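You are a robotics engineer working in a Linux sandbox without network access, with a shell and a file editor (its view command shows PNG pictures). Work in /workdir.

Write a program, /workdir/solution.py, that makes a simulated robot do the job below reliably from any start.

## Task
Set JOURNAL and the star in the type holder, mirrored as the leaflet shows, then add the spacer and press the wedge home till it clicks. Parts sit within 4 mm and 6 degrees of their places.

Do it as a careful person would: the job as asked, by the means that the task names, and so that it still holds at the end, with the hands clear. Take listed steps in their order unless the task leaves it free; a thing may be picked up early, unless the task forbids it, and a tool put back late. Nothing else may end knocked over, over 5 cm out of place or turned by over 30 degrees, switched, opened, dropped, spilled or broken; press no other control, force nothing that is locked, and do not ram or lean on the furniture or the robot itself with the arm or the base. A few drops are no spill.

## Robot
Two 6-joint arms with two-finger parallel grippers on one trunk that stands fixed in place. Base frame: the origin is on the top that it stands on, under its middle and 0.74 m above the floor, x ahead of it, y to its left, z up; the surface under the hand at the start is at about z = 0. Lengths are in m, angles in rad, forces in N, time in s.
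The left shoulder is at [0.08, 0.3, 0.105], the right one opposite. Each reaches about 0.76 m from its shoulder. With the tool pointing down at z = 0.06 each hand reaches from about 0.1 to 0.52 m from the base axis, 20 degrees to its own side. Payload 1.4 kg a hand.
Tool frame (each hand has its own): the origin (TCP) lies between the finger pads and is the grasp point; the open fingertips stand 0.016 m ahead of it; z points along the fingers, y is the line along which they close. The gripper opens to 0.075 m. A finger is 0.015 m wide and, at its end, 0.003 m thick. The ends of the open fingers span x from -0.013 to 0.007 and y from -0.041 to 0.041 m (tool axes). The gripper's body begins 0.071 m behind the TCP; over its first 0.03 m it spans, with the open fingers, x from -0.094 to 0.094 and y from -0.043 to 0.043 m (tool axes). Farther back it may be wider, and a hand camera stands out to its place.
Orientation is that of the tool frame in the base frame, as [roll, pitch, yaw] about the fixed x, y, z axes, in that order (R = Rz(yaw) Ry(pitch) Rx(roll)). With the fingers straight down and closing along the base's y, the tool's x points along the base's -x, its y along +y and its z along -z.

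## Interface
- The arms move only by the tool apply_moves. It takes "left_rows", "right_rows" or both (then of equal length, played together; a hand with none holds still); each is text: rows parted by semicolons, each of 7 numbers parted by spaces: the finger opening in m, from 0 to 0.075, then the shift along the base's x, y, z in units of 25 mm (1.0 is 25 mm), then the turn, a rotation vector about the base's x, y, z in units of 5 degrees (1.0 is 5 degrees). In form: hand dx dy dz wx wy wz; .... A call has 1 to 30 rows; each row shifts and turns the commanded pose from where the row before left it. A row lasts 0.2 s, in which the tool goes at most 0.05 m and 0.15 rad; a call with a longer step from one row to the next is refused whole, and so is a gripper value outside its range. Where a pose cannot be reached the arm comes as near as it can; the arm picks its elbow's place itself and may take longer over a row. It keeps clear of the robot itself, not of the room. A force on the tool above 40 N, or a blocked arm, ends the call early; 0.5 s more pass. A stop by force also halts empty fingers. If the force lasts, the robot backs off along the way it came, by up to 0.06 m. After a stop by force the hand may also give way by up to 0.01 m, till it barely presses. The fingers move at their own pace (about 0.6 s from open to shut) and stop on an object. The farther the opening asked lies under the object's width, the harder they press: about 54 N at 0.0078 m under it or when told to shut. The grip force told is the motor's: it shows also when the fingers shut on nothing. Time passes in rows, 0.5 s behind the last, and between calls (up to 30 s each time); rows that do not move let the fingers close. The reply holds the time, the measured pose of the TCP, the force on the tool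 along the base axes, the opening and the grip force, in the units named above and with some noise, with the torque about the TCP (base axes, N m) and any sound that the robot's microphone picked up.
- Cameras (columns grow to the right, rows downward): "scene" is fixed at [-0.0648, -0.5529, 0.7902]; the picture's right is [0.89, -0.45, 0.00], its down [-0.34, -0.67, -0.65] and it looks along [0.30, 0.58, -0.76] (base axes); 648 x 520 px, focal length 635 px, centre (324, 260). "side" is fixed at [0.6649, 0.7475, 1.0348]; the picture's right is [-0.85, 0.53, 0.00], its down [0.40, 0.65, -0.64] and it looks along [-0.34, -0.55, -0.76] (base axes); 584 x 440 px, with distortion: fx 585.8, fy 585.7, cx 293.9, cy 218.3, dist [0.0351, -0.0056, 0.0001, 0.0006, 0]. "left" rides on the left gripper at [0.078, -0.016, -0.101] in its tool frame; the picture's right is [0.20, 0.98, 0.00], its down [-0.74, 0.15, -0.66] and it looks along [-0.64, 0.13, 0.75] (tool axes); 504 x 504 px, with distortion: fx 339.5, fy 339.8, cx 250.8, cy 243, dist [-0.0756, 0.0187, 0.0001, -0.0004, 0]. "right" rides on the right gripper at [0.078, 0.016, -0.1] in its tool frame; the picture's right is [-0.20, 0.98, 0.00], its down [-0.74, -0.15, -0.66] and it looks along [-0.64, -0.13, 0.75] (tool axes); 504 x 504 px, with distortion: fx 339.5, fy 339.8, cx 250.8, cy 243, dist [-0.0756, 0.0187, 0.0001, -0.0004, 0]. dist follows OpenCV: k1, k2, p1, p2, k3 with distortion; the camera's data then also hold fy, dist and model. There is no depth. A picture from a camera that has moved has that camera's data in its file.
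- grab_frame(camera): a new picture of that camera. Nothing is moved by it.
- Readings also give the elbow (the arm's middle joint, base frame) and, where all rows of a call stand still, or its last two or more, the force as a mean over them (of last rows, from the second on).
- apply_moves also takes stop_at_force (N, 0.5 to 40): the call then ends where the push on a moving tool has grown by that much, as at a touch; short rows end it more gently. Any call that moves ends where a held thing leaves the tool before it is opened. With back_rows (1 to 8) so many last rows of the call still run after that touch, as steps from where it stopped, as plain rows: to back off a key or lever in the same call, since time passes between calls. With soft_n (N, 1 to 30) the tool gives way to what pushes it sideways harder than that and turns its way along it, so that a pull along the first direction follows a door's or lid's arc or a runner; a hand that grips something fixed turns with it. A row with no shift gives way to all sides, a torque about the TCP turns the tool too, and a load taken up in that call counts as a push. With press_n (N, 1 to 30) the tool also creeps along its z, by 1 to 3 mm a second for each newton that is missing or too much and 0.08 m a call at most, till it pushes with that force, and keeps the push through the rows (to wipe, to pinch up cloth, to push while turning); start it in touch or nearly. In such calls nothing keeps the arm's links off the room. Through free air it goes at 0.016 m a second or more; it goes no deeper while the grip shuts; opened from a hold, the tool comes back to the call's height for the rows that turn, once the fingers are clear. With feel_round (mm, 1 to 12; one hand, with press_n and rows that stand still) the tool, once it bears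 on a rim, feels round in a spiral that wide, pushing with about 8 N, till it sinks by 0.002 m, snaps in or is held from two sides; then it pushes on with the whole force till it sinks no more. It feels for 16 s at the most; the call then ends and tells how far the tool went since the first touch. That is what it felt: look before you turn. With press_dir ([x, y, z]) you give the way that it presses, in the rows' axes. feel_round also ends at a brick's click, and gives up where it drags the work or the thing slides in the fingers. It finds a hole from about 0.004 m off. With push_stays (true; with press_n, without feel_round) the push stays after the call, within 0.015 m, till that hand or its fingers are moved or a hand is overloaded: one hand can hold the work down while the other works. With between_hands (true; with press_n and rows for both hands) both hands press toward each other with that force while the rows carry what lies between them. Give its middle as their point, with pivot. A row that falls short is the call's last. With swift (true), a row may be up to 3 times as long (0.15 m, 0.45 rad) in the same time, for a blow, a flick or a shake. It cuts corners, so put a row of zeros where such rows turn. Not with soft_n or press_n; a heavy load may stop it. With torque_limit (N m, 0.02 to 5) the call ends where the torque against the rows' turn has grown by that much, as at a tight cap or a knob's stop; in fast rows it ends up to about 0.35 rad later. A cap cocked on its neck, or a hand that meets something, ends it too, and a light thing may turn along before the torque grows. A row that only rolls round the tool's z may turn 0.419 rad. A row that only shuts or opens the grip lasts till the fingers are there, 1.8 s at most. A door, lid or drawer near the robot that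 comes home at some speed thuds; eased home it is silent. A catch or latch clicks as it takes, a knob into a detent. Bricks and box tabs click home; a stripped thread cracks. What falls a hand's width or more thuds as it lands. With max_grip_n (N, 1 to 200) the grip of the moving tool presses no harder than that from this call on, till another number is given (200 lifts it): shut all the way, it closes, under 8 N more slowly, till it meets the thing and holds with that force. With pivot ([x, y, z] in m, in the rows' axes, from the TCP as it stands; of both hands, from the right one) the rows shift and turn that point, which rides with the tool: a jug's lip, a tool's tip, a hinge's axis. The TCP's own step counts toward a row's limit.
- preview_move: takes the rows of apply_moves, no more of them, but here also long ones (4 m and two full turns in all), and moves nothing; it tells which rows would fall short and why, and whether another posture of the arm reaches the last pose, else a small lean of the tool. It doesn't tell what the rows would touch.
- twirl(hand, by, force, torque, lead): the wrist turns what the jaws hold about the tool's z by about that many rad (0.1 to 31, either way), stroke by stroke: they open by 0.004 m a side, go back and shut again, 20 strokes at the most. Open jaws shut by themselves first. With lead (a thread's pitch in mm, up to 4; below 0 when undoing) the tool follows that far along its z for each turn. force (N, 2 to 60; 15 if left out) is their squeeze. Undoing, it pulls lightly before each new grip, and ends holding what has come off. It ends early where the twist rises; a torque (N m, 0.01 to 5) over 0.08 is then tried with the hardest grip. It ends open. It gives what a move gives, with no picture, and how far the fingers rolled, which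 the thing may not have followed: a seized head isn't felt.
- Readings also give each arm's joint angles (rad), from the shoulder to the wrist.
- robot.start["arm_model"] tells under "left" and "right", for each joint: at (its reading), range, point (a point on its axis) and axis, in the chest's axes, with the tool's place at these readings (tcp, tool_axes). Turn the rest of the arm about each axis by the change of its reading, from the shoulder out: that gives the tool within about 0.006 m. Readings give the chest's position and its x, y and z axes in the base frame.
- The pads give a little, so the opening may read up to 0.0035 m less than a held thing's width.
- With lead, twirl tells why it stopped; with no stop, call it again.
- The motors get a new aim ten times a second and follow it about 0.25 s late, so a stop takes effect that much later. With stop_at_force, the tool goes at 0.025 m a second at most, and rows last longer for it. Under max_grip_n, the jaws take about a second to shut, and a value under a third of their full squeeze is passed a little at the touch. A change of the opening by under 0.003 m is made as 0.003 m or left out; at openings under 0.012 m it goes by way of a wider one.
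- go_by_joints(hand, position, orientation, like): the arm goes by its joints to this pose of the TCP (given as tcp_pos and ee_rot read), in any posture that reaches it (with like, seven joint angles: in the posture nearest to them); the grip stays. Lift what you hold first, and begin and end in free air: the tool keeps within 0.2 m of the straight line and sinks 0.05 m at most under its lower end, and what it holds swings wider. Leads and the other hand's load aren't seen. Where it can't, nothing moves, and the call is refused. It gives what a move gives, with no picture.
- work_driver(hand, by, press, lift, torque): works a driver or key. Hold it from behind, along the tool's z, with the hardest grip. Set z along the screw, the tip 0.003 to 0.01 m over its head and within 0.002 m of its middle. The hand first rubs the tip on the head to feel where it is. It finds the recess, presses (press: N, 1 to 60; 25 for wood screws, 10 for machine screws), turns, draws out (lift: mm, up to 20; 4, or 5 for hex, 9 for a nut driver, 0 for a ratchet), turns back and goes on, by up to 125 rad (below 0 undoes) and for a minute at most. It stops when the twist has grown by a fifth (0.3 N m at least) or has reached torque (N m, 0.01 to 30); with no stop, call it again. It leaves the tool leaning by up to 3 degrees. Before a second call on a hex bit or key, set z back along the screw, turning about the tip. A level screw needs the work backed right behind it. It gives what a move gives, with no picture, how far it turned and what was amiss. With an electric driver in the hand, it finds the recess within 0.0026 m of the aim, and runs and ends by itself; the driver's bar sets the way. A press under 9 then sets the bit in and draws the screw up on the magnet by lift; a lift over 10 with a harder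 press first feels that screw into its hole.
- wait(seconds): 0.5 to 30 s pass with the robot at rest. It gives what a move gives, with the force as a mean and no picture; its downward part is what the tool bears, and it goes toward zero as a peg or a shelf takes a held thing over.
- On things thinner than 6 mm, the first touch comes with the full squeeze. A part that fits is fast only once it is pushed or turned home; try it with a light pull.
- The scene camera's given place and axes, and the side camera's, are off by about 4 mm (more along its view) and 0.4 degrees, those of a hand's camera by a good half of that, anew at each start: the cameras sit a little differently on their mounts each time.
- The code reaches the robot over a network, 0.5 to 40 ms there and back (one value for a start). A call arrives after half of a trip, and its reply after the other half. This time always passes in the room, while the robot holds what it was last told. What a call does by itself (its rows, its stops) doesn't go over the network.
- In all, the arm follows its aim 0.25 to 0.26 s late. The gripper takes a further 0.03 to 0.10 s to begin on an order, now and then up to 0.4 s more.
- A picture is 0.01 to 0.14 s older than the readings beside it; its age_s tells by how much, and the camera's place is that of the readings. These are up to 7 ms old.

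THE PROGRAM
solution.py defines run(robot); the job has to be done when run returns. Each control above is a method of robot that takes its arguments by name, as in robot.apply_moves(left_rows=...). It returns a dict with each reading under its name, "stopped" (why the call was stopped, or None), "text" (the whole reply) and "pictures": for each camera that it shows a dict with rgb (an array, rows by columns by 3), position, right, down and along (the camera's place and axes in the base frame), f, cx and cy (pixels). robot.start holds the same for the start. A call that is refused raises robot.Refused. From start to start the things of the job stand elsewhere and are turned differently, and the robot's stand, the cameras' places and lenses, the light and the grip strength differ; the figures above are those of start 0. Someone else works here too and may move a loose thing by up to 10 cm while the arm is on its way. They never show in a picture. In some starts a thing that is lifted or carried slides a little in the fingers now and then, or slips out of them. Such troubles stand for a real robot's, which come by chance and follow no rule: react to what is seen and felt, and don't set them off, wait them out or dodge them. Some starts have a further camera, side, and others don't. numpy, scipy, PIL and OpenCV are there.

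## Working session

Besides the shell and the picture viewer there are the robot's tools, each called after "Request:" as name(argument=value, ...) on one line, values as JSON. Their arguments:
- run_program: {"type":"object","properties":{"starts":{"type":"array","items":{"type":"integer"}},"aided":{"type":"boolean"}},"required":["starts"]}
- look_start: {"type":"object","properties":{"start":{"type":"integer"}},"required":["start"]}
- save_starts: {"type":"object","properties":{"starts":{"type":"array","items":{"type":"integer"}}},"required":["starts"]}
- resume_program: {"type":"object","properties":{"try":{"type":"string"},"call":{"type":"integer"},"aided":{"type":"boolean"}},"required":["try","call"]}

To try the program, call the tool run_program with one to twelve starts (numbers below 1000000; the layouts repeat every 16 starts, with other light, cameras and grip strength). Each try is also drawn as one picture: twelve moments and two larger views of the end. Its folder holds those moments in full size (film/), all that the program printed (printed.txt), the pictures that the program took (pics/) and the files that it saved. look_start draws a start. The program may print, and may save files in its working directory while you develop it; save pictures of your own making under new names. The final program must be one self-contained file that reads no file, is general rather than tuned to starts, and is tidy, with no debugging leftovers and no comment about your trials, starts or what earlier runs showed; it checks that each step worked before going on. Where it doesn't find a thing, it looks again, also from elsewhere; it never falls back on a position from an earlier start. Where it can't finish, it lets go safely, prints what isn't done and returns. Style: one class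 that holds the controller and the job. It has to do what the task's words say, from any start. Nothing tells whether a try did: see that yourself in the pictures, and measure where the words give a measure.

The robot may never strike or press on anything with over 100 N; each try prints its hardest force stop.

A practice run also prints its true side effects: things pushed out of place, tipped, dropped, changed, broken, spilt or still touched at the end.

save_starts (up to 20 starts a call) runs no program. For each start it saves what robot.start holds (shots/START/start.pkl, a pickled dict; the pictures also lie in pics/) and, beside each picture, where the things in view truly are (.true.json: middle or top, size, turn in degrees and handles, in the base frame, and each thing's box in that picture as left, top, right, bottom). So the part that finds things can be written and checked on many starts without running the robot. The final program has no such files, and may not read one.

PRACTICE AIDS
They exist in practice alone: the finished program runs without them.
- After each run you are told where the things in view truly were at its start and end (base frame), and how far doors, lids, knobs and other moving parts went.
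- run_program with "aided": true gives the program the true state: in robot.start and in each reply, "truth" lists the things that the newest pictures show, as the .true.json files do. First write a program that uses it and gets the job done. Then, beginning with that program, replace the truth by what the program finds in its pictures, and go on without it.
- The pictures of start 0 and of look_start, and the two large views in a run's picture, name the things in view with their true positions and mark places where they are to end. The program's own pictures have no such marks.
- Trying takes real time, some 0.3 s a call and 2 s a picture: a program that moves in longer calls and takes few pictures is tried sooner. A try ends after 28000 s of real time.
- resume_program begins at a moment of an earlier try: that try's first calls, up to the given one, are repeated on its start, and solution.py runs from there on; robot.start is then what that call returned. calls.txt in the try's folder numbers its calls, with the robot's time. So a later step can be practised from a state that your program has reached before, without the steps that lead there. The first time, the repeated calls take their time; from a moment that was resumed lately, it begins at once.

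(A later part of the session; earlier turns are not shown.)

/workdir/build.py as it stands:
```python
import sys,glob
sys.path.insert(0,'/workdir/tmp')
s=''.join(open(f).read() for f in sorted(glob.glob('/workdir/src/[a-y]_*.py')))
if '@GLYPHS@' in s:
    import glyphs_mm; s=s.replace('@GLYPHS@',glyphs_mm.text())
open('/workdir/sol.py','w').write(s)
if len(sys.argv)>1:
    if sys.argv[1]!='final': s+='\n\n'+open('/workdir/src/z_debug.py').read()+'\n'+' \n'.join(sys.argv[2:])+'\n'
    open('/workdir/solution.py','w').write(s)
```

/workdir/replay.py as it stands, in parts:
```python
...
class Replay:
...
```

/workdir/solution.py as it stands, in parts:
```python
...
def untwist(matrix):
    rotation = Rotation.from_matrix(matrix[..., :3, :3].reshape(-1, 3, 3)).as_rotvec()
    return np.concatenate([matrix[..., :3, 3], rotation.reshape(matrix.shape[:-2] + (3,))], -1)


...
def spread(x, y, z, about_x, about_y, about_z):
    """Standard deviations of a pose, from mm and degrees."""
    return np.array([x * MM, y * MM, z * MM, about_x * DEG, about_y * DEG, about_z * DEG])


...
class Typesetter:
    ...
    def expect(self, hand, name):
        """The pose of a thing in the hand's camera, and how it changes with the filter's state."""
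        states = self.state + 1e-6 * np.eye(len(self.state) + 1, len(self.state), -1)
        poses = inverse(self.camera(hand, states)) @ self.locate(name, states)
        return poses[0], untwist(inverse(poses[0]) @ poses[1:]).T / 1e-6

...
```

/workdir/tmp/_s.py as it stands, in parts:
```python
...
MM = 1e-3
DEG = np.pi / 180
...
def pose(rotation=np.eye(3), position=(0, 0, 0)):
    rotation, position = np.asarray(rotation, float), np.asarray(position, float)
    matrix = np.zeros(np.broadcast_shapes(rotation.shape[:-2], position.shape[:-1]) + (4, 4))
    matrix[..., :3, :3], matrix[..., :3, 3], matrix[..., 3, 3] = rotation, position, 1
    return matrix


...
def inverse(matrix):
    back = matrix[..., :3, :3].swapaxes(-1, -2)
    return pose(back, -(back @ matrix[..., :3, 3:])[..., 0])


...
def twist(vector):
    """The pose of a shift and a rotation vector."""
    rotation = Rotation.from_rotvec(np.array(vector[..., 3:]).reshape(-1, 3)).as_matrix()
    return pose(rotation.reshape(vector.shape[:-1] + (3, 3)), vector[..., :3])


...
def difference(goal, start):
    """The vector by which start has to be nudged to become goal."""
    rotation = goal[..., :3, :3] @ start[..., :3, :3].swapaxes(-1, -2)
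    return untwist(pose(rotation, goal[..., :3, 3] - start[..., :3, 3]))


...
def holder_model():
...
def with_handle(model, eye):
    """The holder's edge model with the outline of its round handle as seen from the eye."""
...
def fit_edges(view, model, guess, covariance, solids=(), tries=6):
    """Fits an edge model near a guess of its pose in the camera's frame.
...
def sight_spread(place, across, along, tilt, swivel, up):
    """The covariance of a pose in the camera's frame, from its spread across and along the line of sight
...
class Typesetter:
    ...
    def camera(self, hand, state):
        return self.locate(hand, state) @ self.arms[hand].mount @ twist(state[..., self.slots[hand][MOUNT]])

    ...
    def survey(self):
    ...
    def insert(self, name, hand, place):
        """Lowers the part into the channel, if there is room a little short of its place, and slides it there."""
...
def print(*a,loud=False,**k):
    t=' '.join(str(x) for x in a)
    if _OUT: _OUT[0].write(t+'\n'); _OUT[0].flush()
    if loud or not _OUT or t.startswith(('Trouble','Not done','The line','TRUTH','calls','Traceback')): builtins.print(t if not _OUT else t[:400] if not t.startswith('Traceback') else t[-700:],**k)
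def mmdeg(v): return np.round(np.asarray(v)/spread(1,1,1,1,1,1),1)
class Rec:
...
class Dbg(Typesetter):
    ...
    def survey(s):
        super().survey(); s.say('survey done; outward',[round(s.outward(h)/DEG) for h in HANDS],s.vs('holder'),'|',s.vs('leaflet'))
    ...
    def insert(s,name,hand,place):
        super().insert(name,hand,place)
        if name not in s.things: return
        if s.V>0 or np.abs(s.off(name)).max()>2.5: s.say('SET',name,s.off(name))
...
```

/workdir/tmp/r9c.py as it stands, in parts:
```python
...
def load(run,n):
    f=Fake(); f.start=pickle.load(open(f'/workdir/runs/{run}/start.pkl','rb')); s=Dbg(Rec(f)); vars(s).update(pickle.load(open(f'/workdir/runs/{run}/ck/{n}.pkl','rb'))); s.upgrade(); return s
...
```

```bash
cd /workdir && cat replay.py && python3 build.py && (timeout 200 python3 replay.py 031_start27 "Dbg.V=2" 2>&1 | head -30 | cut -c1-200); python3 tmp/v.py 031_start27 18-38 s=400 c=4
```

```text
import sys,pickle,glob,subprocess,cv2,numpy as np
class Replay:
    replay=True
    class Refused(Exception): pass
    def __init__(s,run):
        s.start,s.log,s.stats=pickle.load(open(glob.glob(f'/workdir/runs/{run}*/log.pkl')[0],'rb')); s.i=0
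    def __getattr__(s,k):
        def f(**a):
            if s.i>=len(s.log) or s.log[s.i][0]!=k: print('replay ends at',s.i+1,k); raise SystemExit
            r=s.log[s.i][2]; s.i+=1
            for p in (r.get('pictures') or {}).values():
                if p['rgb'].ndim<3: p['rgb']=cv2.imdecode(p['rgb'],1)
            return r
        return f
def load():
    G={}; exec(compile(open('/workdir/sol.py').read()+'\n\n'+open('/workdir/src/z_debug.py').read(),'/workdir/tmp/_s.py','exec'),G); open('/workdir/tmp/_s.py','w').write(open('/workdir/sol.py').read()+'\n\n'+open('/workdir/src/z_debug.py').read()); return G
if __name__=='__main__':
    G=load()
    for l in sys.argv[2:]: exec(l,G)
    G['run'](Replay(sys.argv[1]))
#0 t0 -- begin survey the table
#3 t3   fuse l left sc 0.90 odd 5 [-2.3  0.3 -5.1 -0.1  0.   0. ] range -4.0%
#5 t5   fuse l left sc 0.92 odd 1 [-0.1 -0.   0.4 -0.   0.  -0.1] range 0.4%
#8 t8   fuse r right sc 0.95 odd 1 [ 0.5 -0.4 -1.8  0.1 -0.1 -0.1] range -1.4%
#10 t9   fuse r right sc 0.96 odd 1 [-0.  -0.1  0.4  0.1 -0.  -0.1] range 0.3%
#27 t24   fuse l holder sc 0.55 odd 11 [  9.  -18.7 -25.8   0.9  -0.6   0.5] range -5.6%
#30 t27   fuse l holder sc 0.70 odd 194 [-19.6   3.7  16.9   0.4   1.    0.5] range 5.5%
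#35 t36   fuse r holder sc 0.67 odd 13 [-22.8 -19.8 -11.5   4.7   0.6   0.4] range -0.8%
#38 t43   fuse r holder sc 0.71 odd 5 [ 1.2  0.6 -1.5 -0.2 -0.4 -0.4] range -0.6%
#38 t43 survey done; outward [10, 70] vs truth [  4.  27. -12.] 3 tilt 0/0 | vs truth [   3.   -1. -133.] 0 tilt 0/0
#38 t43 -- end survey the table from 0
#38 t43 -- begin find J
#38 t43  examine brass [0.379, 0.123]
#43 t50   fuse l N sc 0.67 odd 16 [ 1.2  0.1 -0.1 -0.4  2.8  3.5] range -0.1%
#43 t50  identify [0.374, 0.124] N vs truth [ 4.  2. -0.] -176 tilt 0/0
#43 t50  examine brass [0.352, 0.005]
#46 t52   fuse l U sc 0.67 odd 12 [ 0.7 -0.7  1.2 -0.5  3.   2.1] range 0.6%
#46 t52  identify [0.351, -0.004] U vs truth [ 5.  2. -1.] 3 tilt 0/0
#46 t52  examine brass [0.428, -0.095]
#49 t54   track holder None None
#49 t54   fuse l A sc 0.72 odd 1 [-0.1 -1.   1.6  0.5  2.  -0.1] range 0.9%
#49 t54  identify [0.424, -0.107] A vs truth [ 6.  1. -1.] 2 tilt 0/0
#49 t54  examine brass [0.158, -0.1]
#52 t57   fuse l L sc 0.70 odd 2 [ 0.6 -0.4 -1.8  0.3  0.1  2. ] range -0.9%
#52 t57  identify [0.156, -0.164] L vs truth [ 9. -2. -0.] 1 tilt 0/0
#52 t57   fuse l star sc 0.70 odd 3 [ 0.2  0.8 -4.1  0.6  0.3  0.6] range -2.1%
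#52 t57  identify [0.154, -0.105] star vs truth [ 7. -2. -0.] 2 tilt 0/0
#52 t57  examine brass [0.075, -0.449]
#57 t63   fuse r O sc 0.76 odd 1 [-0.3  0.3 -1.5 -1.   1.2 -1.4] range -0.8%
#57 t63  identify [0.086, -0.448] O vs truth [25. 13. -0.] -179 tilt 0/0
```

View /workdir/tmp/m.png

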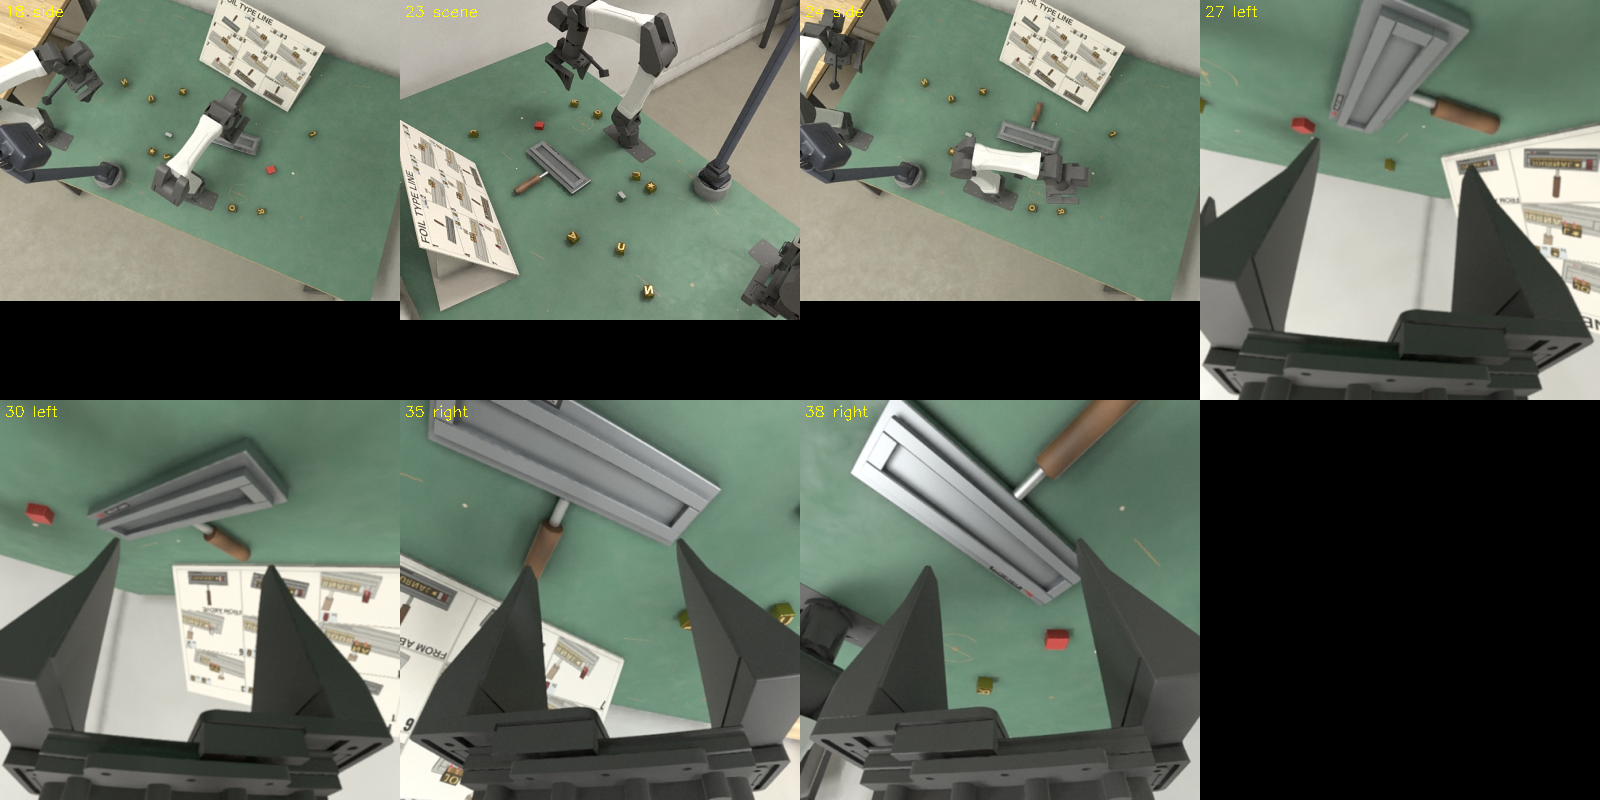

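```bash
cd /workdir && cat > tmp/t80.py <<'EOF'
import pickle,glob,numpy as np
for d in sorted(glob.glob('/workdir/runs/03[01]_start*')+glob.glob('/workdir/runs/02[35]_start*')):
    try: st,log,stats=pickle.load(open(d+'/log.pkl','rb'))
    except Exception as e: continue
    h=[x for x in stats if x[1]=='holder']
    allh=np.array([x[3] for x in h])
    print(d.split('/')[-1],' '.join('#%d %s %.2f/%.0f d%.2f'%(x[0],log[x[0]-1][1].get('camera','?')[0] if x[0]<=len(log) else '?',x[3],x[4],x[6]) for x in h[:4]),'| all: min %.2f p10 %.2f med %.2f'%(allh.min(),np.percentile(allh,10),np.median(allh)))
EOF
python3 tmp/t80.py
```

```text
023_start10 #27 r 0.59/8 d0.27 #30 r 0.65/18 d0.25 #35 l 0.68/10 d0.25 #38 l 0.67/3 d0.27 | all: min 0.59 p10 0.63 med 0.69
023_start11 #27 l 0.69/9 d0.30 #30 l 0.75/84 d0.29 #35 r 0.75/10 d0.26 #38 r 0.77/8 d0.27 | all: min 0.59 p10 0.67 med 0.75
023_start12 #35 l 0.68/4 d0.27 #38 l 0.64/10 d0.25 #51 l 0.68/10 d0.27 #89 l 0.68/3 d0.20 | all: min 0.59 p10 0.65 med 0.71
023_start6 #128 l 0.65/5 d0.25 #131 l 0.66/14 d0.26 #136 r 0.70/4 d0.28 #139 r 0.72/13 d0.27 | all: min 0.56 p10 0.65 med 0.76
023_start8 #27 r 0.69/3 d0.26 #30 r 0.68/6 d0.25 #35 l 0.68/2 d0.26 #38 l 0.67/5 d0.27 | all: min 0.59 p10 0.61 med 0.67
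023_start9 #27 r 0.79/2 d0.27 #30 r 0.72/12 d0.26 #35 l 0.76/3 d0.26 #38 l 0.77/7 d0.25 | all: min 0.72 p10 0.73 med 0.77
025_start0 #27 r 0.80/5 d0.26 #30 r 0.80/5 d0.27 #36 l 0.68/3 d0.26 #39 l 0.69/15 d0.27 | all: min 0.65 p10 0.69 med 0.76
025_start10 #27 r 0.60/8 d0.27 #30 r 0.65/20 d0.25 #35 l 0.67/9 d0.25 #38 l 0.66/2 d0.27 | all: min 0.60 p10 0.66 med 0.74
025_start11 #27 l 0.69/10 d0.30 #30 l 0.82/181 d0.29 #35 r 0.75/11 d0.26 #38 r 0.76/7 d0.27 | all: min 0.69 p10 0.72 med 0.76
025_start13 #27 r 0.62/31 d0.24 #30 r 0.85/205 d0.24 #35 l 0.71/13 d0.26 #38 l 0.68/5 d0.26 | all: min 0.61 p10 0.66 med 0.70
025_start6 #27 l 0.58/4 d0.25 #30 l 0.65/23 d0.27 #36 r 0.75/1 d0.28 #39 r 0.85/22 d0.27 | all: min 0.58 p10 0.67 med 0.74
030_start0 #27 r 0.80/6 d0.26 #30 r 0.80/6 d0.27 #36 l 0.70/3 d0.26 #39 l 0.69/16 d0.27 | all: min 0.67 p10 0.70 med 0.77
030_start15 #27 l 0.73/1 d0.25 #30 l 0.70/5 d0.26 #35 r 0.60/2 d0.26 #38 r 0.68/9 d0.27 | all: min 0.56 p10 0.59 med 0.68
030_start17 #27 l 0.74/5 d0.25 #30 l 0.79/1 d0.24 #35 r 0.78/10 d0.27 #38 r 0.74/7 d0.27 | all: min 0.63 p10 0.68 med 0.74
030_start18 #27 r 0.60/7 d0.26 #30 r 0.72/6 d0.25 #35 l 0.62/10 d0.27 #38 l 0.58/6 d0.27 | all: min 0.56 p10 0.59 med 0.67
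030_start4 #27 l 0.69/4 d0.26 #30 l 0.73/1 d0.27 #36 r 0.76/5 d0.27 #39 r 0.79/4 d0.27 | all: min 0.59 p10 0.61 med 0.65
030_start7 #27 l 0.56/4 d0.24 #30 l 0.71/178 d0.25 #35 r 0.77/4 d0.27 #38 r 0.69/1 d0.26 | all: min 0.56 p10 0.61 med 0.68
031_start19 #30 l 0.54/19 d0.24 #35 r 0.79/1 d0.27 #38 r 0.75/4 d0.25 #47 r 0.76/3 d0.33 | all: min 0.54 p10 0.67 med 0.72
031_start20 #27 l 0.65/10 d0.25 #30 l 0.68/7 d0.27 #36 r 0.80/6 d0.26 #39 r 0.81/5 d0.27 | all: min 0.65 p10 0.67 med 0.74
031_start21 #27 l 0.67/1 d0.27 #30 l 0.80/22 d0.26 #35 r 0.75/2 d0.25 #51 r 0.86/3 d0.35 | all: min 0.62 p10 0.63 med 0.75
031_start23 #27 l 0.60/8 d0.24 #30 l 0.72/286 d0.25 #35 r 0.81/4 d0.27 #38 r 0.71/3 d0.26 | all: min 0.60 p10 0.65 med 0.72
031_start24 #27 r 0.74/2 d0.26 #30 r 0.76/7 d0.25 #35 l 0.68/2 d0.27 #38 l 0.66/5 d0.27 | all: min 0.66 p10 0.67 med 0.74
031_start25 #27 r 0.72/2 d0.27 #30 r 0.68/7 d0.25 #35 l 0.78/4 d0.25 #38 l 0.80/1 d0.24 | all: min 0.68 p10 0.70 med 0.78
031_start26 #27 r 0.71/1 d0.27 #30 r 0.72/4 d0.26 #35 l 0.71/11 d0.25 #38 l 0.69/1 d0.27 | all: min 0.64 p10 0.71 med 0.75
031_start27 #27 l 0.55/11 d0.30 #30 l 0.70/194 d0.29 #35 r 0.67/13 d0.25 #38 r 0.71/5 d0.27 | all: min 0.55 p10 0.65 med 0.70
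031_start28 #151 r 0.66/1 d0.26 #154 r 0.79/24 d0.24 #159 l 0.76/1 d0.27 #162 l 0.69/2 d0.25 | all: min 0.66 p10 0.69 med 0.76
031_start29 #27 r 0.56/37 d0.25 #30 r 0.80/228 d0.24 #35 l 0.71/13 d0.26 #38 l 0.75/6 d0.27 | all: min 0.56 p10 0.59 med 0.66
```

```bash
cd /workdir && cat > tmp/t81.py <<'EOF'
import sys,pickle,glob,time; sys.path.insert(0,'/workdir')
import replay,numpy as np
G=replay.load(); globals().update(G); Dbg.stats=[]; Dbg.V=0
out=[]
class Stop(Exception): pass
class T(Dbg):
    def fit(s,view,name,guess,cov):
        if name=='holder':
            out.append((s.run,s.robot.n,SimpleNamespace(picture={k:v for k,v in view.picture.items()},depth=view.depth.astype('f2'),solids=view.solids,camera=view.camera,hand=view.hand),guess,cov))
        return super().fit(view,name,guess,cov)
    def measure_holder(s,v):
        super().measure_holder(v); raise Stop
for d in sorted(glob.glob('/workdir/runs/03[01]_start*')+glob.glob('/workdir/runs/025_start*')):
    run=d.split('/')[-1]
    try: R=replay.Replay(run+'/..'if 0 else run) if not run.endswith(('start1','start2')) else None
    except Exception as e: continue
    t=T(Rec(R)); t.run=run
    try: t.survey()
    except (Stop,SystemExit): pass
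    except Exception as e: print(run,repr(e))
    print(run,len(out),flush=True)
pickle.dump(out,open('/workdir/tmp/hviews.pkl','wb'))
EOF
python3 tmp/t81.py 2>&1 | tail -30
```

```text
025_start0 4
025_start10 8
#30 t26   fuse l holder sc 0.82 odd 181 [-19.8   4.   14.8  -0.    0.5   0.4] range 4.7%
025_start11 12
#27 t23   fuse r holder sc 0.62 odd 31 [  4.1 -12.1 -32.1   7.6  -2.    4.1] range -9.6%
#30 t26   fuse r holder sc 0.85 odd 205 [15.6 -4.7 21.2 -4.6  1.8  1. ] range 9.2%
025_start13 16
025_start6 20
030_start0 24
030_start15 28
030_start17 32
030_start18 36
030_start4 40
#30 t29   fuse l holder sc 0.71 odd 178 [-24.7 -11.3  -6.4   1.4  -0.    0.8] range -1.1%
030_start7 44
031_start19 48
031_start20 52
031_start21 56
#30 t29   fuse l holder sc 0.72 odd 286 [-32.  -19.1  -6.    0.7   0.2  -0.3] range 0.5%
031_start23 60
031_start24 64
031_start25 68
031_start26 72
#30 t27   fuse l holder sc 0.70 odd 194 [-19.6   3.7  16.9   0.4   1.    0.5] range 5.5%
031_start27 76
031_start28 80
#27 t24   fuse r holder sc 0.56 odd 37 [  0.6 -10.7 -39.6   8.3  -1.7   4.6] range -12.1%
#30 t26   fuse r holder sc 0.80 odd 228 [17.3 -6.3 22.2 -5.3  1.3  0.7] range 9.8%
031_start29 84
```

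```bash
cd /workdir && cat > tmp/t82.py <<'EOF'
import sys,pickle,glob,time; sys.path.insert(0,'/workdir')
import replay,numpy as np
G=replay.load(); globals().update(G)
V=pickle.load(open('/workdir/tmp/hviews.pkl','rb')); M=holder_model()
def F(view,guess,cov,tries=6):
    f=fit_edges(view,with_handle(M,inverse(guess)[:3,3]),guess,cov,view.solids+[(None,x) for x in M.solids],tries)
    return f or SimpleNamespace(score=0,pose=guess)
rng=np.random.default_rng(0); res=[]
for run,n,view,guess,cov in V:
    view.image=np.float32(view.picture['rgb']); view.depth=np.float32(view.depth); t0=time.time()
    a=F(view,guess,cov); t1=time.time()
    b=F(view,guess,cov,40); t2=time.time()
    c=a
    for k in range(3):
        c=max([c,F(view,c.pose,cov,12)],key=lambda f:f.score)
    t3=time.time()
    # several ranges
    d=max([F(view,pose(guess[:3,:3],guess[:3,3]*k),cov,12) for k in (0.94,1,1.06)],key=lambda f:f.score)
    e=max([d,F(view,d.pose,cov,12)],key=lambda f:f.score)
    sc=[x.score for x in (a,b,c,d,e)]; res.append(sc)
    if max(sc)-min(sc)>0.02: print(run,n,np.round(sc,2),mmdeg(difference(max((a,b,c,d,e),key=lambda f:f.score).pose,guess)),'%.1f %.1f %.1f'%(t1-t0,t2-t1,t3-t2),flush=True)
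res=np.array(res); print((res.max(1,keepdims=True)-res>0.03).sum(0),res.min(0))
EOF
python3 tmp/t82.py
```

```text
025_start10 27 [0.6  0.63 0.64 0.62 0.62] [ 1.3 -2.8 15.2 -0.6  4.4  1.8] 0.0 0.1 0.1
025_start11 27 [0.69 0.75 0.7  0.72 0.78] [ -0.6 -10.   36.7   1.9   2.    0.5] 0.0 0.1 0.1
025_start13 27 [0.62 0.62 0.65 0.75 0.76] [-7.9 -9.  27.1  2.5  0.6  1. ] 0.0 0.1 0.1
025_start6 27 [0.58 0.64 0.64 0.64 0.64] [-0.6  1.7  9.9  0.4  0.3  1.5] 0.0 0.1 0.1
030_start7 27 [0.56 0.7  0.59 0.67 0.76] [ 4.6 -6.8 27.8  1.7 -3.2 -0.7] 0.0 0.1 0.1
030_start7 30 [0.71 0.73 0.8  0.73 0.73] [-2.9 -5.8 27.   1.4 -1.1 -1. ] 0.0 0.1 0.1
031_start19 30 [0.54 0.55 0.57 0.6  0.64] [-2.  -7.4 25.6  2.4 -1.3 -1.5] 0.0 0.1 0.1
031_start21 27 [0.67 0.73 0.73 0.73 0.73] [-4.3 -7.3 15.2  3.4 -1.4 -0.9] 0.0 0.1 0.1
031_start21 38 [0.32 0.3  0.55 0.33 0.43] [ -27.5  -17.1 -108.7    9.2   -3.4   -0.9] 0.0 0.0 0.1
031_start23 27 [0.6  0.71 0.6  0.77 0.77] [ 2.  -7.3 26.3  1.6 -1.3 -1.1] 0.0 0.1 0.1
031_start23 30 [0.72 0.78 0.81 0.78 0.81] [ -3.5 -12.7  35.7   1.8  -1.3  -2.3] 0.0 0.1 0.1
031_start27 27 [0.55 0.58 0.57 0.6  0.64] [-1.  -9.6 36.4  1.9  2.   0.2] 0.0 0.1 0.1
031_start28 27 [0.23 0.24 0.28 0.24 0.26] [-23.   -2.3  50.1  13.7  -3.6   3.6] 0.0 0.0 0.1
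031_start28 30 [0.33 0.4  0.43 0.4  0.52] [-12.2 -31.1  84.4  22.2   0.4   6.5] 0.0 0.0 0.1
031_start28 38 [0.22 0.22 0.35 0.22 0.24] [-20.7   5.4  17.1  -2.5  -7.1   0.1] 0.0 0.1 0.1
031_start29 27 [0.56 0.74 0.56 0.76 0.76] [-5.8 -7.  20.8  2.9  4.2  1.9] 0.0 0.1 0.1
[16 12  8  9  3] [0.22 0.22 0.24 0.22 0.24]
```

```bash
cd /workdir && cat > tmp/t83.py <<'EOF'
exec(open('/workdir/tmp/t82.py').read().split('rng=')[0])
res=[]
def S(view,guess,cov,ks,climbs,tries=6):
    d=max([F(view,pose(guess[:3,:3],guess[:3,3]*k),cov,tries) for k in ks],key=lambda f:f.score)
    for _ in range(climbs): d=max([d,F(view,d.pose,cov,tries)],key=lambda f:f.score)
    return d
def S2(view,guess,cov,ks,climbs,tries=6):
    return max([S(view,guess,cov,[k],climbs,tries) for k in ks],key=lambda f:f.score)
for run,n,view,guess,cov in V:
    view.image=np.float32(view.picture['rgb']); view.depth=np.float32(view.depth); t0=time.time()
    fs=[F(view,guess,cov),S(view,guess,cov,np.arange(.88,1.17,.04),2),S2(view,guess,cov,np.arange(.9,1.17,.05),1),S2(view,guess,cov,np.arange(.88,1.17,.04),2),S(view,guess,cov,np.arange(.88,1.17,.02),3,12)]
    sc=[x.score for x in fs]; res.append(sc)
    if max(sc)-min(sc)>0.02: print(run,n,np.round(sc,2),mmdeg(difference(max(fs,key=lambda f:f.score).pose,guess)),'%.1f'%(time.time()-t0),flush=True)
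res=np.array(res); print((res.max(1,keepdims=True)-res>0.02).sum(0),np.sort(res[:,3]).round(2)[:12])
EOF
python3 tmp/t83.py; python3 tmp/v.py 031_start28 17-38 s=400 c=4
```

```text
025_start10 27 [0.6  0.64 0.64 0.64 0.62] [ 1.3 -2.8 15.2 -0.6  4.4  1.8] 2.0
025_start11 27 [0.69 0.73 0.73 0.73 0.78] [ -0.7 -10.   36.8   1.9   2.    0.4] 2.0
025_start13 27 [0.62 0.65 0.65 0.65 0.79] [-6.8 -9.7 29.5  2.2  0.8  0.9] 2.2
025_start6 27 [0.58 0.64 0.64 0.64 0.64] [-0.6  1.7  9.9  0.4  0.3  1.5] 2.0
030_start7 27 [0.56 0.58 0.59 0.59 0.76] [ 4.5 -6.8 27.9  1.8 -3.2 -0.7] 2.1
030_start7 30 [0.71 0.8  0.8  0.8  0.8 ] [-2.9 -5.7 26.8  1.5 -1.1 -0.9] 2.3
031_start19 27 [0.46 0.46 0.46 0.46 0.64] [ -1.  -12.4  38.6   3.2  -1.9  -0.7] 1.9
031_start19 30 [0.54 0.57 0.57 0.57 0.67] [ 4.7 -9.3 37.2  1.9 -2.8 -2.8] 2.0
031_start21 27 [0.67 0.73 0.73 0.73 0.73] [-4.3 -7.3 15.2  3.4 -1.4 -0.9] 2.2
031_start21 38 [0.32 0.53 0.42 0.59 0.55] [ -30.4  -17.6 -106.6    8.6    5.5   -2.8] 1.5
031_start23 27 [0.6  0.77 0.77 0.77 0.77] [ 2.  -7.3 26.4  1.6 -1.3 -1.1] 2.3
031_start23 30 [0.72 0.81 0.81 0.81 0.81] [ -3.5 -12.6  35.4   1.9  -1.3  -2.2] 2.5
031_start27 27 [0.55 0.6  0.6  0.6  0.64] [-1.  -9.6 36.5  1.9  2.   0.2] 2.2
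031_start28 27 [0.23 0.31 0.29 0.31 0.37] [ -9.1 -24.7 139.2  12.4   0.1   3.8] 1.7
031_start28 30 [0.33 0.54 0.52 0.54 0.59] [ -7.8 -18.5  66.6  23.9  -8.5   6.1] 1.6
031_start28 35 [0.24 0.25 0.26 0.26 0.25] [-22.8 -20.5  48.2   6.2   1.1   1.6] 1.5
031_start28 38 [0.22 0.25 0.26 0.31 0.29] [-17.9  11.   -5.1  -2.5  -6.3   3. ] 2.3
031_start29 27 [0.56 0.56 0.57 0.56 0.81] [-1.  -8.6 26.8  2.8  2.7  0.8] 2.2
[18 11 11  9  1] [0.26 0.31 0.31 0.46 0.54 0.56 0.57 0.58 0.59 0.59 0.6  0.6 ]
```

View /workdir/tmp/m.png

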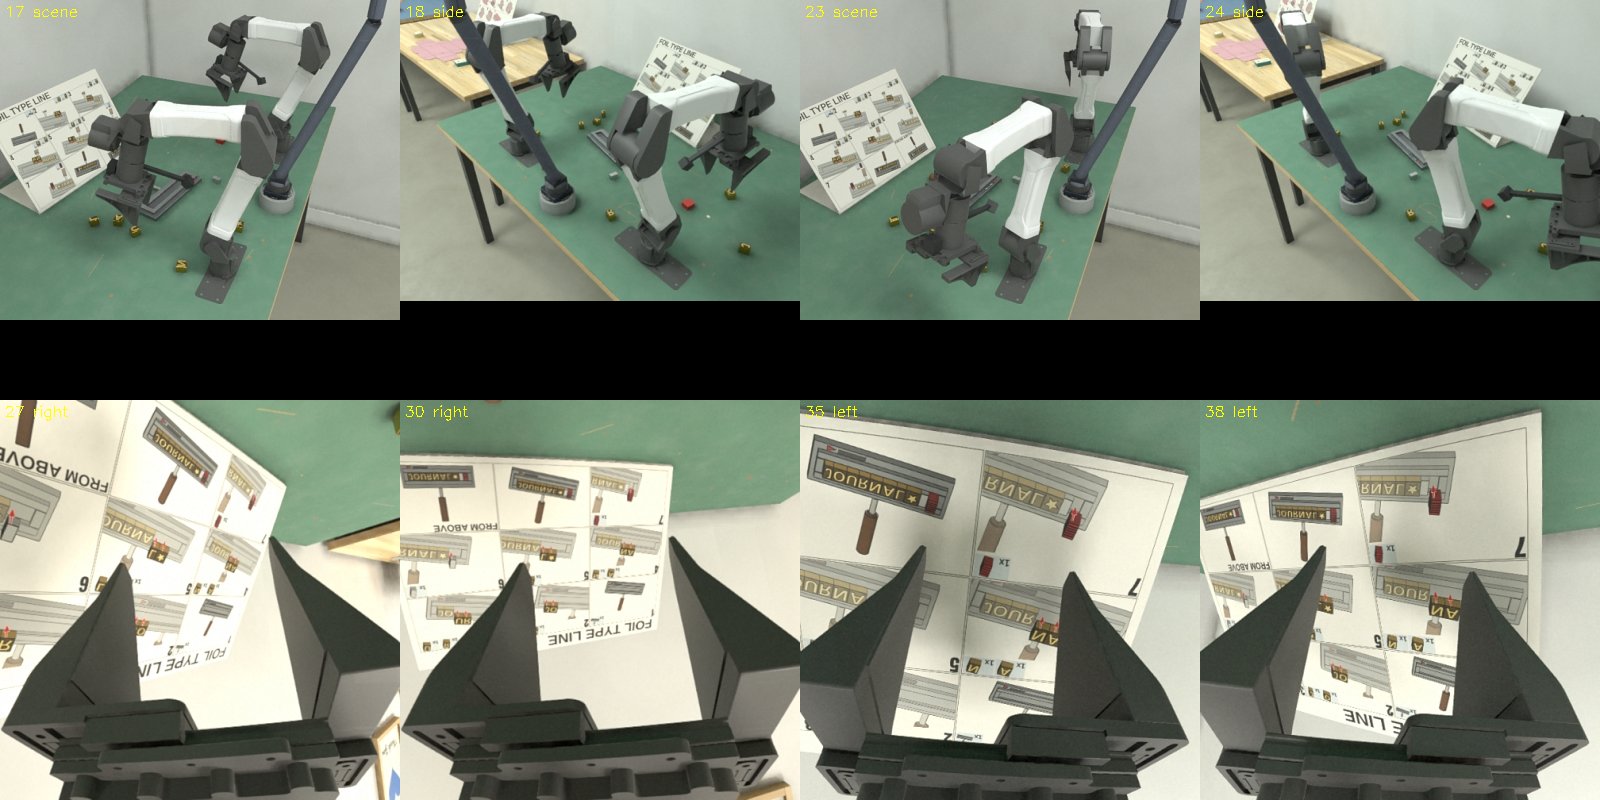

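```bash
cd /workdir && cat > tmp/t84.py <<'EOF'
exec(open('/workdir/tmp/t82.py').read().split('rng=')[0])
res=[]
def R(view,guess,cov,n,m,seed,tries=6,k=1.):
    rng=np.random.default_rng(seed); best=F(view,guess,cov,tries)
    for i in range(n+m):
        c=guess if i<n else best.pose
        g=c@twist(rng.multivariate_normal(np.zeros(6),cov)*(k if i<n else .5))
        best=max([best,F(view,g,cov,tries)],key=lambda f:f.score)
    return best
for run,n,view,guess,cov in V:
    if '28' in run and n<100: continue
    view.image=np.float32(view.picture['rgb']); view.depth=np.float32(view.depth); t0=time.time()
    up=view.camera[2,:3]
    wide=sight_spread(guess,3*MM,0.08,3*DEG,2*DEG,up)
    a=F(view,guess,cov)
    if n not in (27,30) : continue
    fs=[a,F(view,guess,wide,60),R(view,guess,wide,0,20,0),R(view,guess,wide,0,20,1),R(view,guess,wide,10,10,0),R(view,guess,wide,10,10,1),R(view,guess,wide,0,10,0,24),R(view,guess,wide,0,10,1,24)]
    sc=[x.score for x in fs]; res.append(sc)
    if max(sc)-min(sc)>0.02: print(run,n,np.round(sc,2),mmdeg(difference(max(fs,key=lambda f:f.score).pose,guess)),'%.1f'%(time.time()-t0),flush=True)
res=np.array(res); print((res.max(1,keepdims=True)-res>0.02).sum(0))
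EOF
python3 tmp/t84.py
```

```text
025_start10 27 [0.6  0.62 0.64 0.64 0.64 0.64 0.64 0.64] [ 1.3 -2.8 15.1 -0.6  4.4  1.8] 3.6
025_start11 27 [0.69 0.72 0.71 0.73 0.78 0.78 0.78 0.78] [ -0.6 -10.   36.5   1.9   2.    0.4] 3.4
025_start13 27 [0.62 0.64 0.65 0.65 0.65 0.65 0.85 0.85] [ 1.2 -8.7 31.   2.8  0.8  1.3] 3.7
025_start6 27 [0.58 0.64 0.64 0.64 0.64 0.64 0.64 0.64] [-0.5  1.7  9.9  0.4  0.3  1.5] 3.8
030_start7 27 [0.56 0.69 0.59 0.59 0.76 0.76 0.76 0.76] [ 4.6 -6.8 27.9  1.8 -3.2 -0.7] 3.4
030_start7 30 [0.71 0.74 0.55 0.55 0.8  0.8  0.8  0.8 ] [-2.9 -5.7 26.8  1.5 -1.1 -0.9] 3.6
031_start19 27 [0.46 0.47 0.64 0.45 0.64 0.64 0.64 0.64] [ -1.  -12.5  38.7   3.2  -1.9  -0.7] 3.0
031_start19 30 [0.54 0.54 0.58 0.57 0.58 0.58 0.58 0.58] [ 4.1 -2.7  0.   7.9 -1.9  0.6] 3.1
031_start21 27 [0.67 0.73 0.73 0.73 0.73 0.73 0.73 0.73] [-4.2 -7.2 15.   3.5 -1.5 -0.9] 3.8
031_start23 27 [0.6  0.76 0.77 0.61 0.77 0.77 0.77 0.78] [ 2.  -7.3 26.4  1.7 -1.3 -1. ] 3.4
031_start23 30 [0.72 0.78 0.81 0.81 0.81 0.81 0.81 0.81] [ -3.5 -12.6  35.5   1.9  -1.3  -2.2] 3.6
031_start27 27 [0.55 0.6  0.59 0.58 0.59 0.61 0.64 0.64] [-1.  -9.6 36.4  2.   2.   0.2] 3.4
031_start29 27 [0.56 0.57 0.76 0.57 0.81 0.56 0.81 0.81] [-1.1 -8.7 26.8  2.7  2.7  0.8] 3.6
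[13  9  6  8  2  3  0  0]
```

```bash
cd /workdir && grep -n -B22 -A30 "doesn't go" runs/031_start24/v.txt | cut -c1-190
```

```text
161-#1393 t680 SET L [0.8 0.  0.  0.  0.  0. ]
162-#1393 t680 -- end set L from 1344
163-#1403 t680 plan star left holder lean -0 -> 0  tip [-8.  0.  1.] camside -1.0  3.4s 10
164-#1419 t695   track L None None
165-#1419 t695   held star [-2.5  0.8 48.1 -0.1 -0.6  0.5] F [0.1, 0.6, -1.1]
166-#1421 t697   track L None None
167-#1421 t697   held star [-5.4 -0.7 29.1 -0.2  0.2 -0.1] F [0.1, 0.4, -1.3]
168-#1423 t698   held star [-3.6 -0.3 12.3  0.1  0.3 -0.1] F [0.1, -0.4, -0.9]
169-#1425 t700   held star [-3.  -0.3  2.2  0.2 -0.1 -0.4] F [1.0, 0.0, -0.6]
170-#1427 t701   held star [ 1.  -0.4  2.5  0.2  0.1  0.1] F [0.8, 1.4, -1.5]
171-#1431 t705 SET star [ 0.9 -0.   0.   0.   0.   0. ]
172-#1431 t705 -- end set star from 1393
173-#1441 t705 plan spacer right holder lean 15 -> 15  tip [3.6 0.  2. ] camside 1.0  5.5s 10
174-#1457 t727   in hand spacer [-0.5  0.1  0.2 -0.  -2.4  0.2] w 0.0243 50.8
175-#1460 t731   in hand spacer [-0.6  0.1  0.3 -0.  -2.7  0.3] w 0.0243 49.8
176-#1460 t731   held spacer [ 0.3 -0.2 57.  -0.5  0.2 -0.7] F [-1.2, -2.7, -2.1]
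177-#1462 t732   in hand spacer [-0.5  0.   0.3 -0.  -2.7  0.4] w 0.0243 50.4
178-#1462 t732   held spacer [-4.7 -0.5 26.1 -0.2 -0.1  0.3] F [-0.8, -4.0, -0.3]
179-#1465 t735   in hand spacer [-0.3  0.   0.3 -0.  -2.1  0.4] w 0.0243 50.0
180-#1465 t735   held spacer [-2.5 -1.5  8.8 -0.1 -1.   0.1] F [1.4, 1.2, 0.2]
181-#1468 t737   held spacer [-3.4 -0.5 11.2  0.  -0.1 -0. ] F [0.1, 1.4, 0.5]
182-#1470 t739   held spacer [-4.  -0.3  6.5  0.1 -0.1  0. ] F [-0.2, -1.9, -0.4]
183:Trouble (set spacer): it doesn't go into the channel
184-#1470 t739 -- end set spacer from 1431
185-#1476 t740 plan spacer right holder lean 14 -> 14  tip [3.9 0.  3.2] camside 1.0  4.4s 5
186-#1479 t744   in hand spacer [-0.4 -0.   0.2  0.  -2.3  0.6] w 0.0243 50.4
187-#1479 t744   held spacer [-4.8  0.5 50.   0.2  0.7 -0.1] F [-0.3, 0.6, -0.1]
188-#1482 t746   held spacer [-3.8  0.3 32.9 -0.2 -1.3 -0.1] F [-0.8, -0.2, -0.7]
189-#1484 t748   held spacer [-4.   0.7 25.3 -0.   0.6  0. ] F [0.6, 1.7, 0.1]
190-#1487 t750   held spacer [-2.9 -0.   9.  -0.1 -0.3 -0. ] F [-1.0, 1.3, -0.2]
191-#1489 t751   held spacer [-4.1  0.2 12.2 -0.1 -0.3 -0. ] F [0.1, 1.1, -0.8]
192-#1491 t753   held spacer [-3.3 -0.3  0.7 -0.1 -0.5 -0.1] F [1.4, 1.3, 0.7]
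193-#1494 t755   held spacer [ 0.8 -0.1  3.1  0.1  0.1  0.2] F [0.6, 4.1, -0.5]
194-#1498 t759   track J None None
195-#1498 t759   seen J None vote -0.58
196-#1498 t759   track O None None
197-#1498 t759   seen O None vote -0.59
198-#1498 t759   track U None None
199-#1498 t759   seen U None vote -0.60
200-#1498 t759   track R None None
201-#1498 t759   seen R None vote -0.60
202-#1498 t759   track N None None
203-#1498 t759   seen N None vote -0.60
204-#1498 t759   track A None (0.75, 0.33)
205-#1498 t759   seen A None vote -0.33
206-#1501 t762 SET spacer [ 1.3 -0.   0.   0.   0.  -0. ]
207-#1501 t762 -- end set spacer from 1470
208-#1541 t762 plan wedge right table lean -38 -> 52  tip [-1.6  0.  -3.8] camside 0.4 [ 0.27 -0.04] 13.7s 40
209-#1564 t794 -- end set wedge from 1501
210-#1574 t794 plan wedge left holder lean -0 -> 0  tip [-8.  0. -1.] camside -1.0  5.2s 10
211-#1595 t823   held wedge [ 0.4  0.9 49.7 -0.2  0.5  0.3] F [0.0, -0.9, 0.3]
212-#1597 t824   track spacer None None
213-#1597 t824   held wedge [ 1.1 -0.7 27.1  0.1  0.4 -0.3] F [0.6, 0.2, 0.7]
```

```bash
cd /workdir && for f in runs/02[3-9]_*/v.txt runs/03*/v.txt; do grep -A1 -E "track [A-Za-z]+ False" $f | grep -B1 "in hand" | cut -c1-120 | sed "s|^|$(echo $f | cut -d/ -f2) |" | grep -v -e '--$'; done | head -60; grep -c "isn't seen in the hand" runs/02[3-9]_*/v.txt runs/03*/v.txt | grep -v ":0"; grep -h Trouble runs/03*/v.txt | sed 's/.*): //' | sort | uniq -c | sort -rn
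```

```text
025_start10 #660 t471   track spacer False (0.28, 1.0, 109)
025_start10 #669 t479   in hand spacer [-1.  -0.  -0.1 -0.2 -2.2 -0.1] w 0.0243 43.2
025_start11 #645 t391   track A False (0.3, 1.0, 198)
025_start11 #645 t391   in hand A [-2.   0.  -3.  -0.1  0.   0. ] w 0.0248 45.5
030_start18 #1410 t437   track A False (0.47, 1.0, 180)
030_start18 #1410 t437   in hand A [ 0.3 -0.   5.   0.1  5.8 -0.1] w 0.0248 54.0
031_start21 #2459 t574   track J False (0.54, 1.0)
031_start21 #2459 t574   in hand J [ 1.2 -0.3  0.3  1.8 11.6 -0.6] w 0.0244 42.0
031_start24 #932 t439   track N False (0.55, 1.0)
031_start24 #932 t439   in hand N [ 0.   0.  -0.9 -0.3 -2.2  0.4] w 0.0208 52.1
runs/023_start12/v.txt:1
     16 the right arm finds no free way
     15 no grasp brings it to the holder
     13 it slipped out
     13 it isn't where it was
      2 the right hand came down on something
      1 the holder isn't where it was
      1 it doesn't go into the channel
```

```bash
cd /workdir && cat > tmp/t85.py <<'EOF'
import sys,glob,os; sys.path.insert(0,'/workdir')
import replay
run=sys.argv[1]; exec(open(f'/workdir/runs/{run}/solution.py').read()); runf=globals()['run']; name_=sys.argv[1]
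Dbg.V=0; print=lambda *a,**k:None
old=Dbg.look_in_hand
def lih(s,name,hand):
    snap=s.snap
    def sn(cam):
        view=snap(cam); out=[]
        for moved in (spread(0.3, 0.05, 0.3, 0.1, 0.7, 0.1),spread(4, 0.3, 4, 0.5, 12, 0.5)):
            slot, cov = s.slots[name], s.covariance.copy(); cov[slot, slot] += moved ** 2
            guess, J = s.expect(view.hand, name)
            f=s.fit(view,name,guess,2*J@cov@J.T+np.diag(spread(.3,.3,.3,.3,.3,.3)**2))
            out.append('%.2f %s'%(f.score,mmdeg(untwist(inverse(guess)@f.pose))[[0,2,4]]) if f else 'none'); out.append(f.score if f else 0)
        builtins.print(name_,s.robot.n,name,'%.2f'%(out[3]-out[1]),out[0],out[2],flush=True)
        return view
    s.snap=sn
    try: return old(s,name,hand)
    finally: del s.snap
Dbg.look_in_hand=lih
runf(replay.Replay(name_))
EOF
(for r in 031_start21 030_start18 031_start24 030_start7 031_start19 031_start25; do OMP_NUM_THREADS=1 timeout 900 python3 tmp/t85.py $r; done > tmp/t85a.txt 2>&1 &) ; (for r in 031_start23 030_start4 031_start26 031_start27 031_start29 030_start15; do OMP_NUM_THREADS=1 timeout 900 python3 tmp/t85.py $r; done > tmp/t85b.txt 2>&1 &); sleep 240; wc -l tmp/t85?.txt; tail -3 tmp/t85a.txt
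```

```text
  118 tmp/t85a.txt
  313 tmp/t85b.txt
  431 total
031_start24 420 R 0.00 0.82 [-0.3 -0.6 -0.3] 0.82 [-0.5 -0.9 -0.2]
031_start24 422 R 0.01 0.83 [-0.6 -0.9  0.2] 0.84 [-0.9 -1.3  0.6]
031_start24 425 R -0.00 0.81 [-0.3 -0.6 -0.1] 0.80 [-0.7 -1.   0.5]
```

```bash
cd /workdir && sleep 420; wc -l tmp/t85?.txt; cut -d' ' -f1 tmp/t85?.txt | sort | uniq -c; cat tmp/t85?.txt | awk '$4>0.035 || $5<0.56' | head -60
```

```text
  401 tmp/t85a.txt
  460 tmp/t85b.txt
  861 total
     72 030_start15
     72 030_start18
     80 030_start4
     73 030_start7
     80 031_start19
     14 031_start21
     72 031_start23
     88 031_start24
     74 031_start25
     89 031_start26
     72 031_start27
     75 031_start29
031_start21 1149 J 0.04 0.59 [-0.3  0.1 -1.1] 0.63 [-0.7  0.7  7.2]
031_start21 2459 J 0.06 0.54 [-0.3  0.   0.1] 0.60 [-0.1 -0.  12.6]
030_start18 1410 A 0.29 0.47 [-1.4  0.1 -2.3] 0.76 [-0.7 -5.5  5.3]
030_start18 1629 spacer 0.05 0.72 [0.1 0.1 0.5] 0.77 [-1.3 -0.8 -5.2]
030_start18 1634 spacer 0.04 0.80 [-0.  -0.1 -1.4] 0.84 [-1.1 -1.2 -4.9]
031_start24 932 N 0.01 0.55 [ 0.   0.6 -0.8] 0.56 [ 0.   0.6 -0.9]
031_start24 1457 spacer 0.05 0.61 [ 1.1 -0.6 -3. ] 0.66 [ 3.3 -2.7 -2.5]
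030_start7 1937 spacer 0.02 0.55 [0.7 0.2 3.4] 0.57 [1.9 1.9 3.4]
030_start7 2077 wedge 0.12 0.70 [ 0.2  0.1 -0.4] 0.82 [1.8 0.6 4.4]
031_start19 756 spacer 0.04 0.66 [-1.1  0.4 -3.6] 0.70 [-3.1  2.9 -3.1]
031_start19 770 spacer 0.06 0.63 [-0.3  0.4  0. ] 0.69 [ 1.3 -0.7  4.2]
031_start25 1075 spacer 0.03 0.53 [0.7 0.5 0.3] 0.56 [ 0.8  0.3 -0.1]
031_start25 1078 spacer 0.05 0.77 [-0.9  0.8  2. ] 0.81 [ 1.3 -1.  -2.9]
031_start25 1081 spacer 0.10 0.70 [-0.3  0.5 -0. ] 0.80 [ 1.6 -0.9 -4.4]
031_start23 568 spacer -0.01 0.51 [0.8 0.  3.2] 0.51 [1.1 0.4 3.3]
031_start23 573 spacer 0.06 0.66 [-0.4 -1.4  0.6] 0.72 [-0.8 -2.7 -1.1]
031_start23 575 spacer 0.11 0.60 [-0.2 -0.   0.3] 0.71 [-1.2 -0.1 -4.7]
030_start4 1039 spacer 0.08 0.70 [ 0.3  0.3 -0.2] 0.78 [ 0.9  0.4 -3. ]
030_start4 1261 wedge 0.06 0.73 [0.9 0.2 1.3] 0.79 [1.2 0.3 1.8]
031_start26 595 U 0.06 0.53 [-1.3 -0.2  2.2] 0.59 [-2.7  0.1  0.6]
031_start26 1018 spacer -0.02 0.51 [0.4 0.1 0.4] 0.49 [ 1.8 -0.2 -4.5]
031_start27 979 spacer 0.03 0.53 [-1.2  0.2 -1. ] 0.56 [-2.8  2.1 -0.7]
031_start27 982 spacer 0.10 0.69 [ 1.1 -1.1  0.7] 0.79 [ 2.4 -2.3  2.4]
031_start27 989 spacer 0.05 0.88 [ 0.5 -0.5  0.6] 0.94 [ 2.4 -2.4  2.3]
031_start29 1097 spacer 0.03 0.46 [-0.4  0.1  0.8] 0.49 [-2.1 -1.3  2.7]
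031_start29 1100 spacer 0.04 0.71 [ 0.7  0.4 -1.4] 0.75 [-2.1 -1.6  3.1]
031_start29 1103 spacer 0.12 0.69 [ 0.6  0.6 -0.4] 0.81 [-1.9 -0.8  4.6]
031_start29 1105 spacer 0.11 0.75 [0.4 0.6 0.2] 0.87 [-2.3 -1.2  4.6]
031_start29 1107 spacer 0.07 0.79 [0.3 0.4 0.1] 0.86 [-2.2 -1.2  4.6]
031_start29 1109 spacer 0.10 0.74 [0.2 0.3 0.4] 0.84 [-2.4 -1.3  5. ]
031_start29 1112 spacer 0.15 0.72 [ 0.3  0.1 -0.3] 0.87 [-1.6 -0.   1.5]
031_start29 1115 spacer 0.14 0.74 [ 0.1  0.  -0.2] 0.87 [-2.1 -0.5  1.4]
031_start29 1118 spacer 0.13 0.75 [-0.   0.1  0.3] 0.88 [-1.3  0.6  2.1]
031_start29 1121 spacer 0.12 0.76 [0.3 0.3 0. ] 0.89 [-1.4  0.3  1.9]
030_start15 651 spacer 0.00 0.54 [-1.   0.1  4. ] 0.54 [-1.   0.1  4.3]
030_start15 660 spacer 0.05 0.74 [0.8 1.8 0.1] 0.79 [ 2.   2.9 -7.4]
030_start15 663 spacer 0.12 0.68 [ 0.7  1.3 -0.1] 0.79 [  3.2   2.9 -12.3]
```

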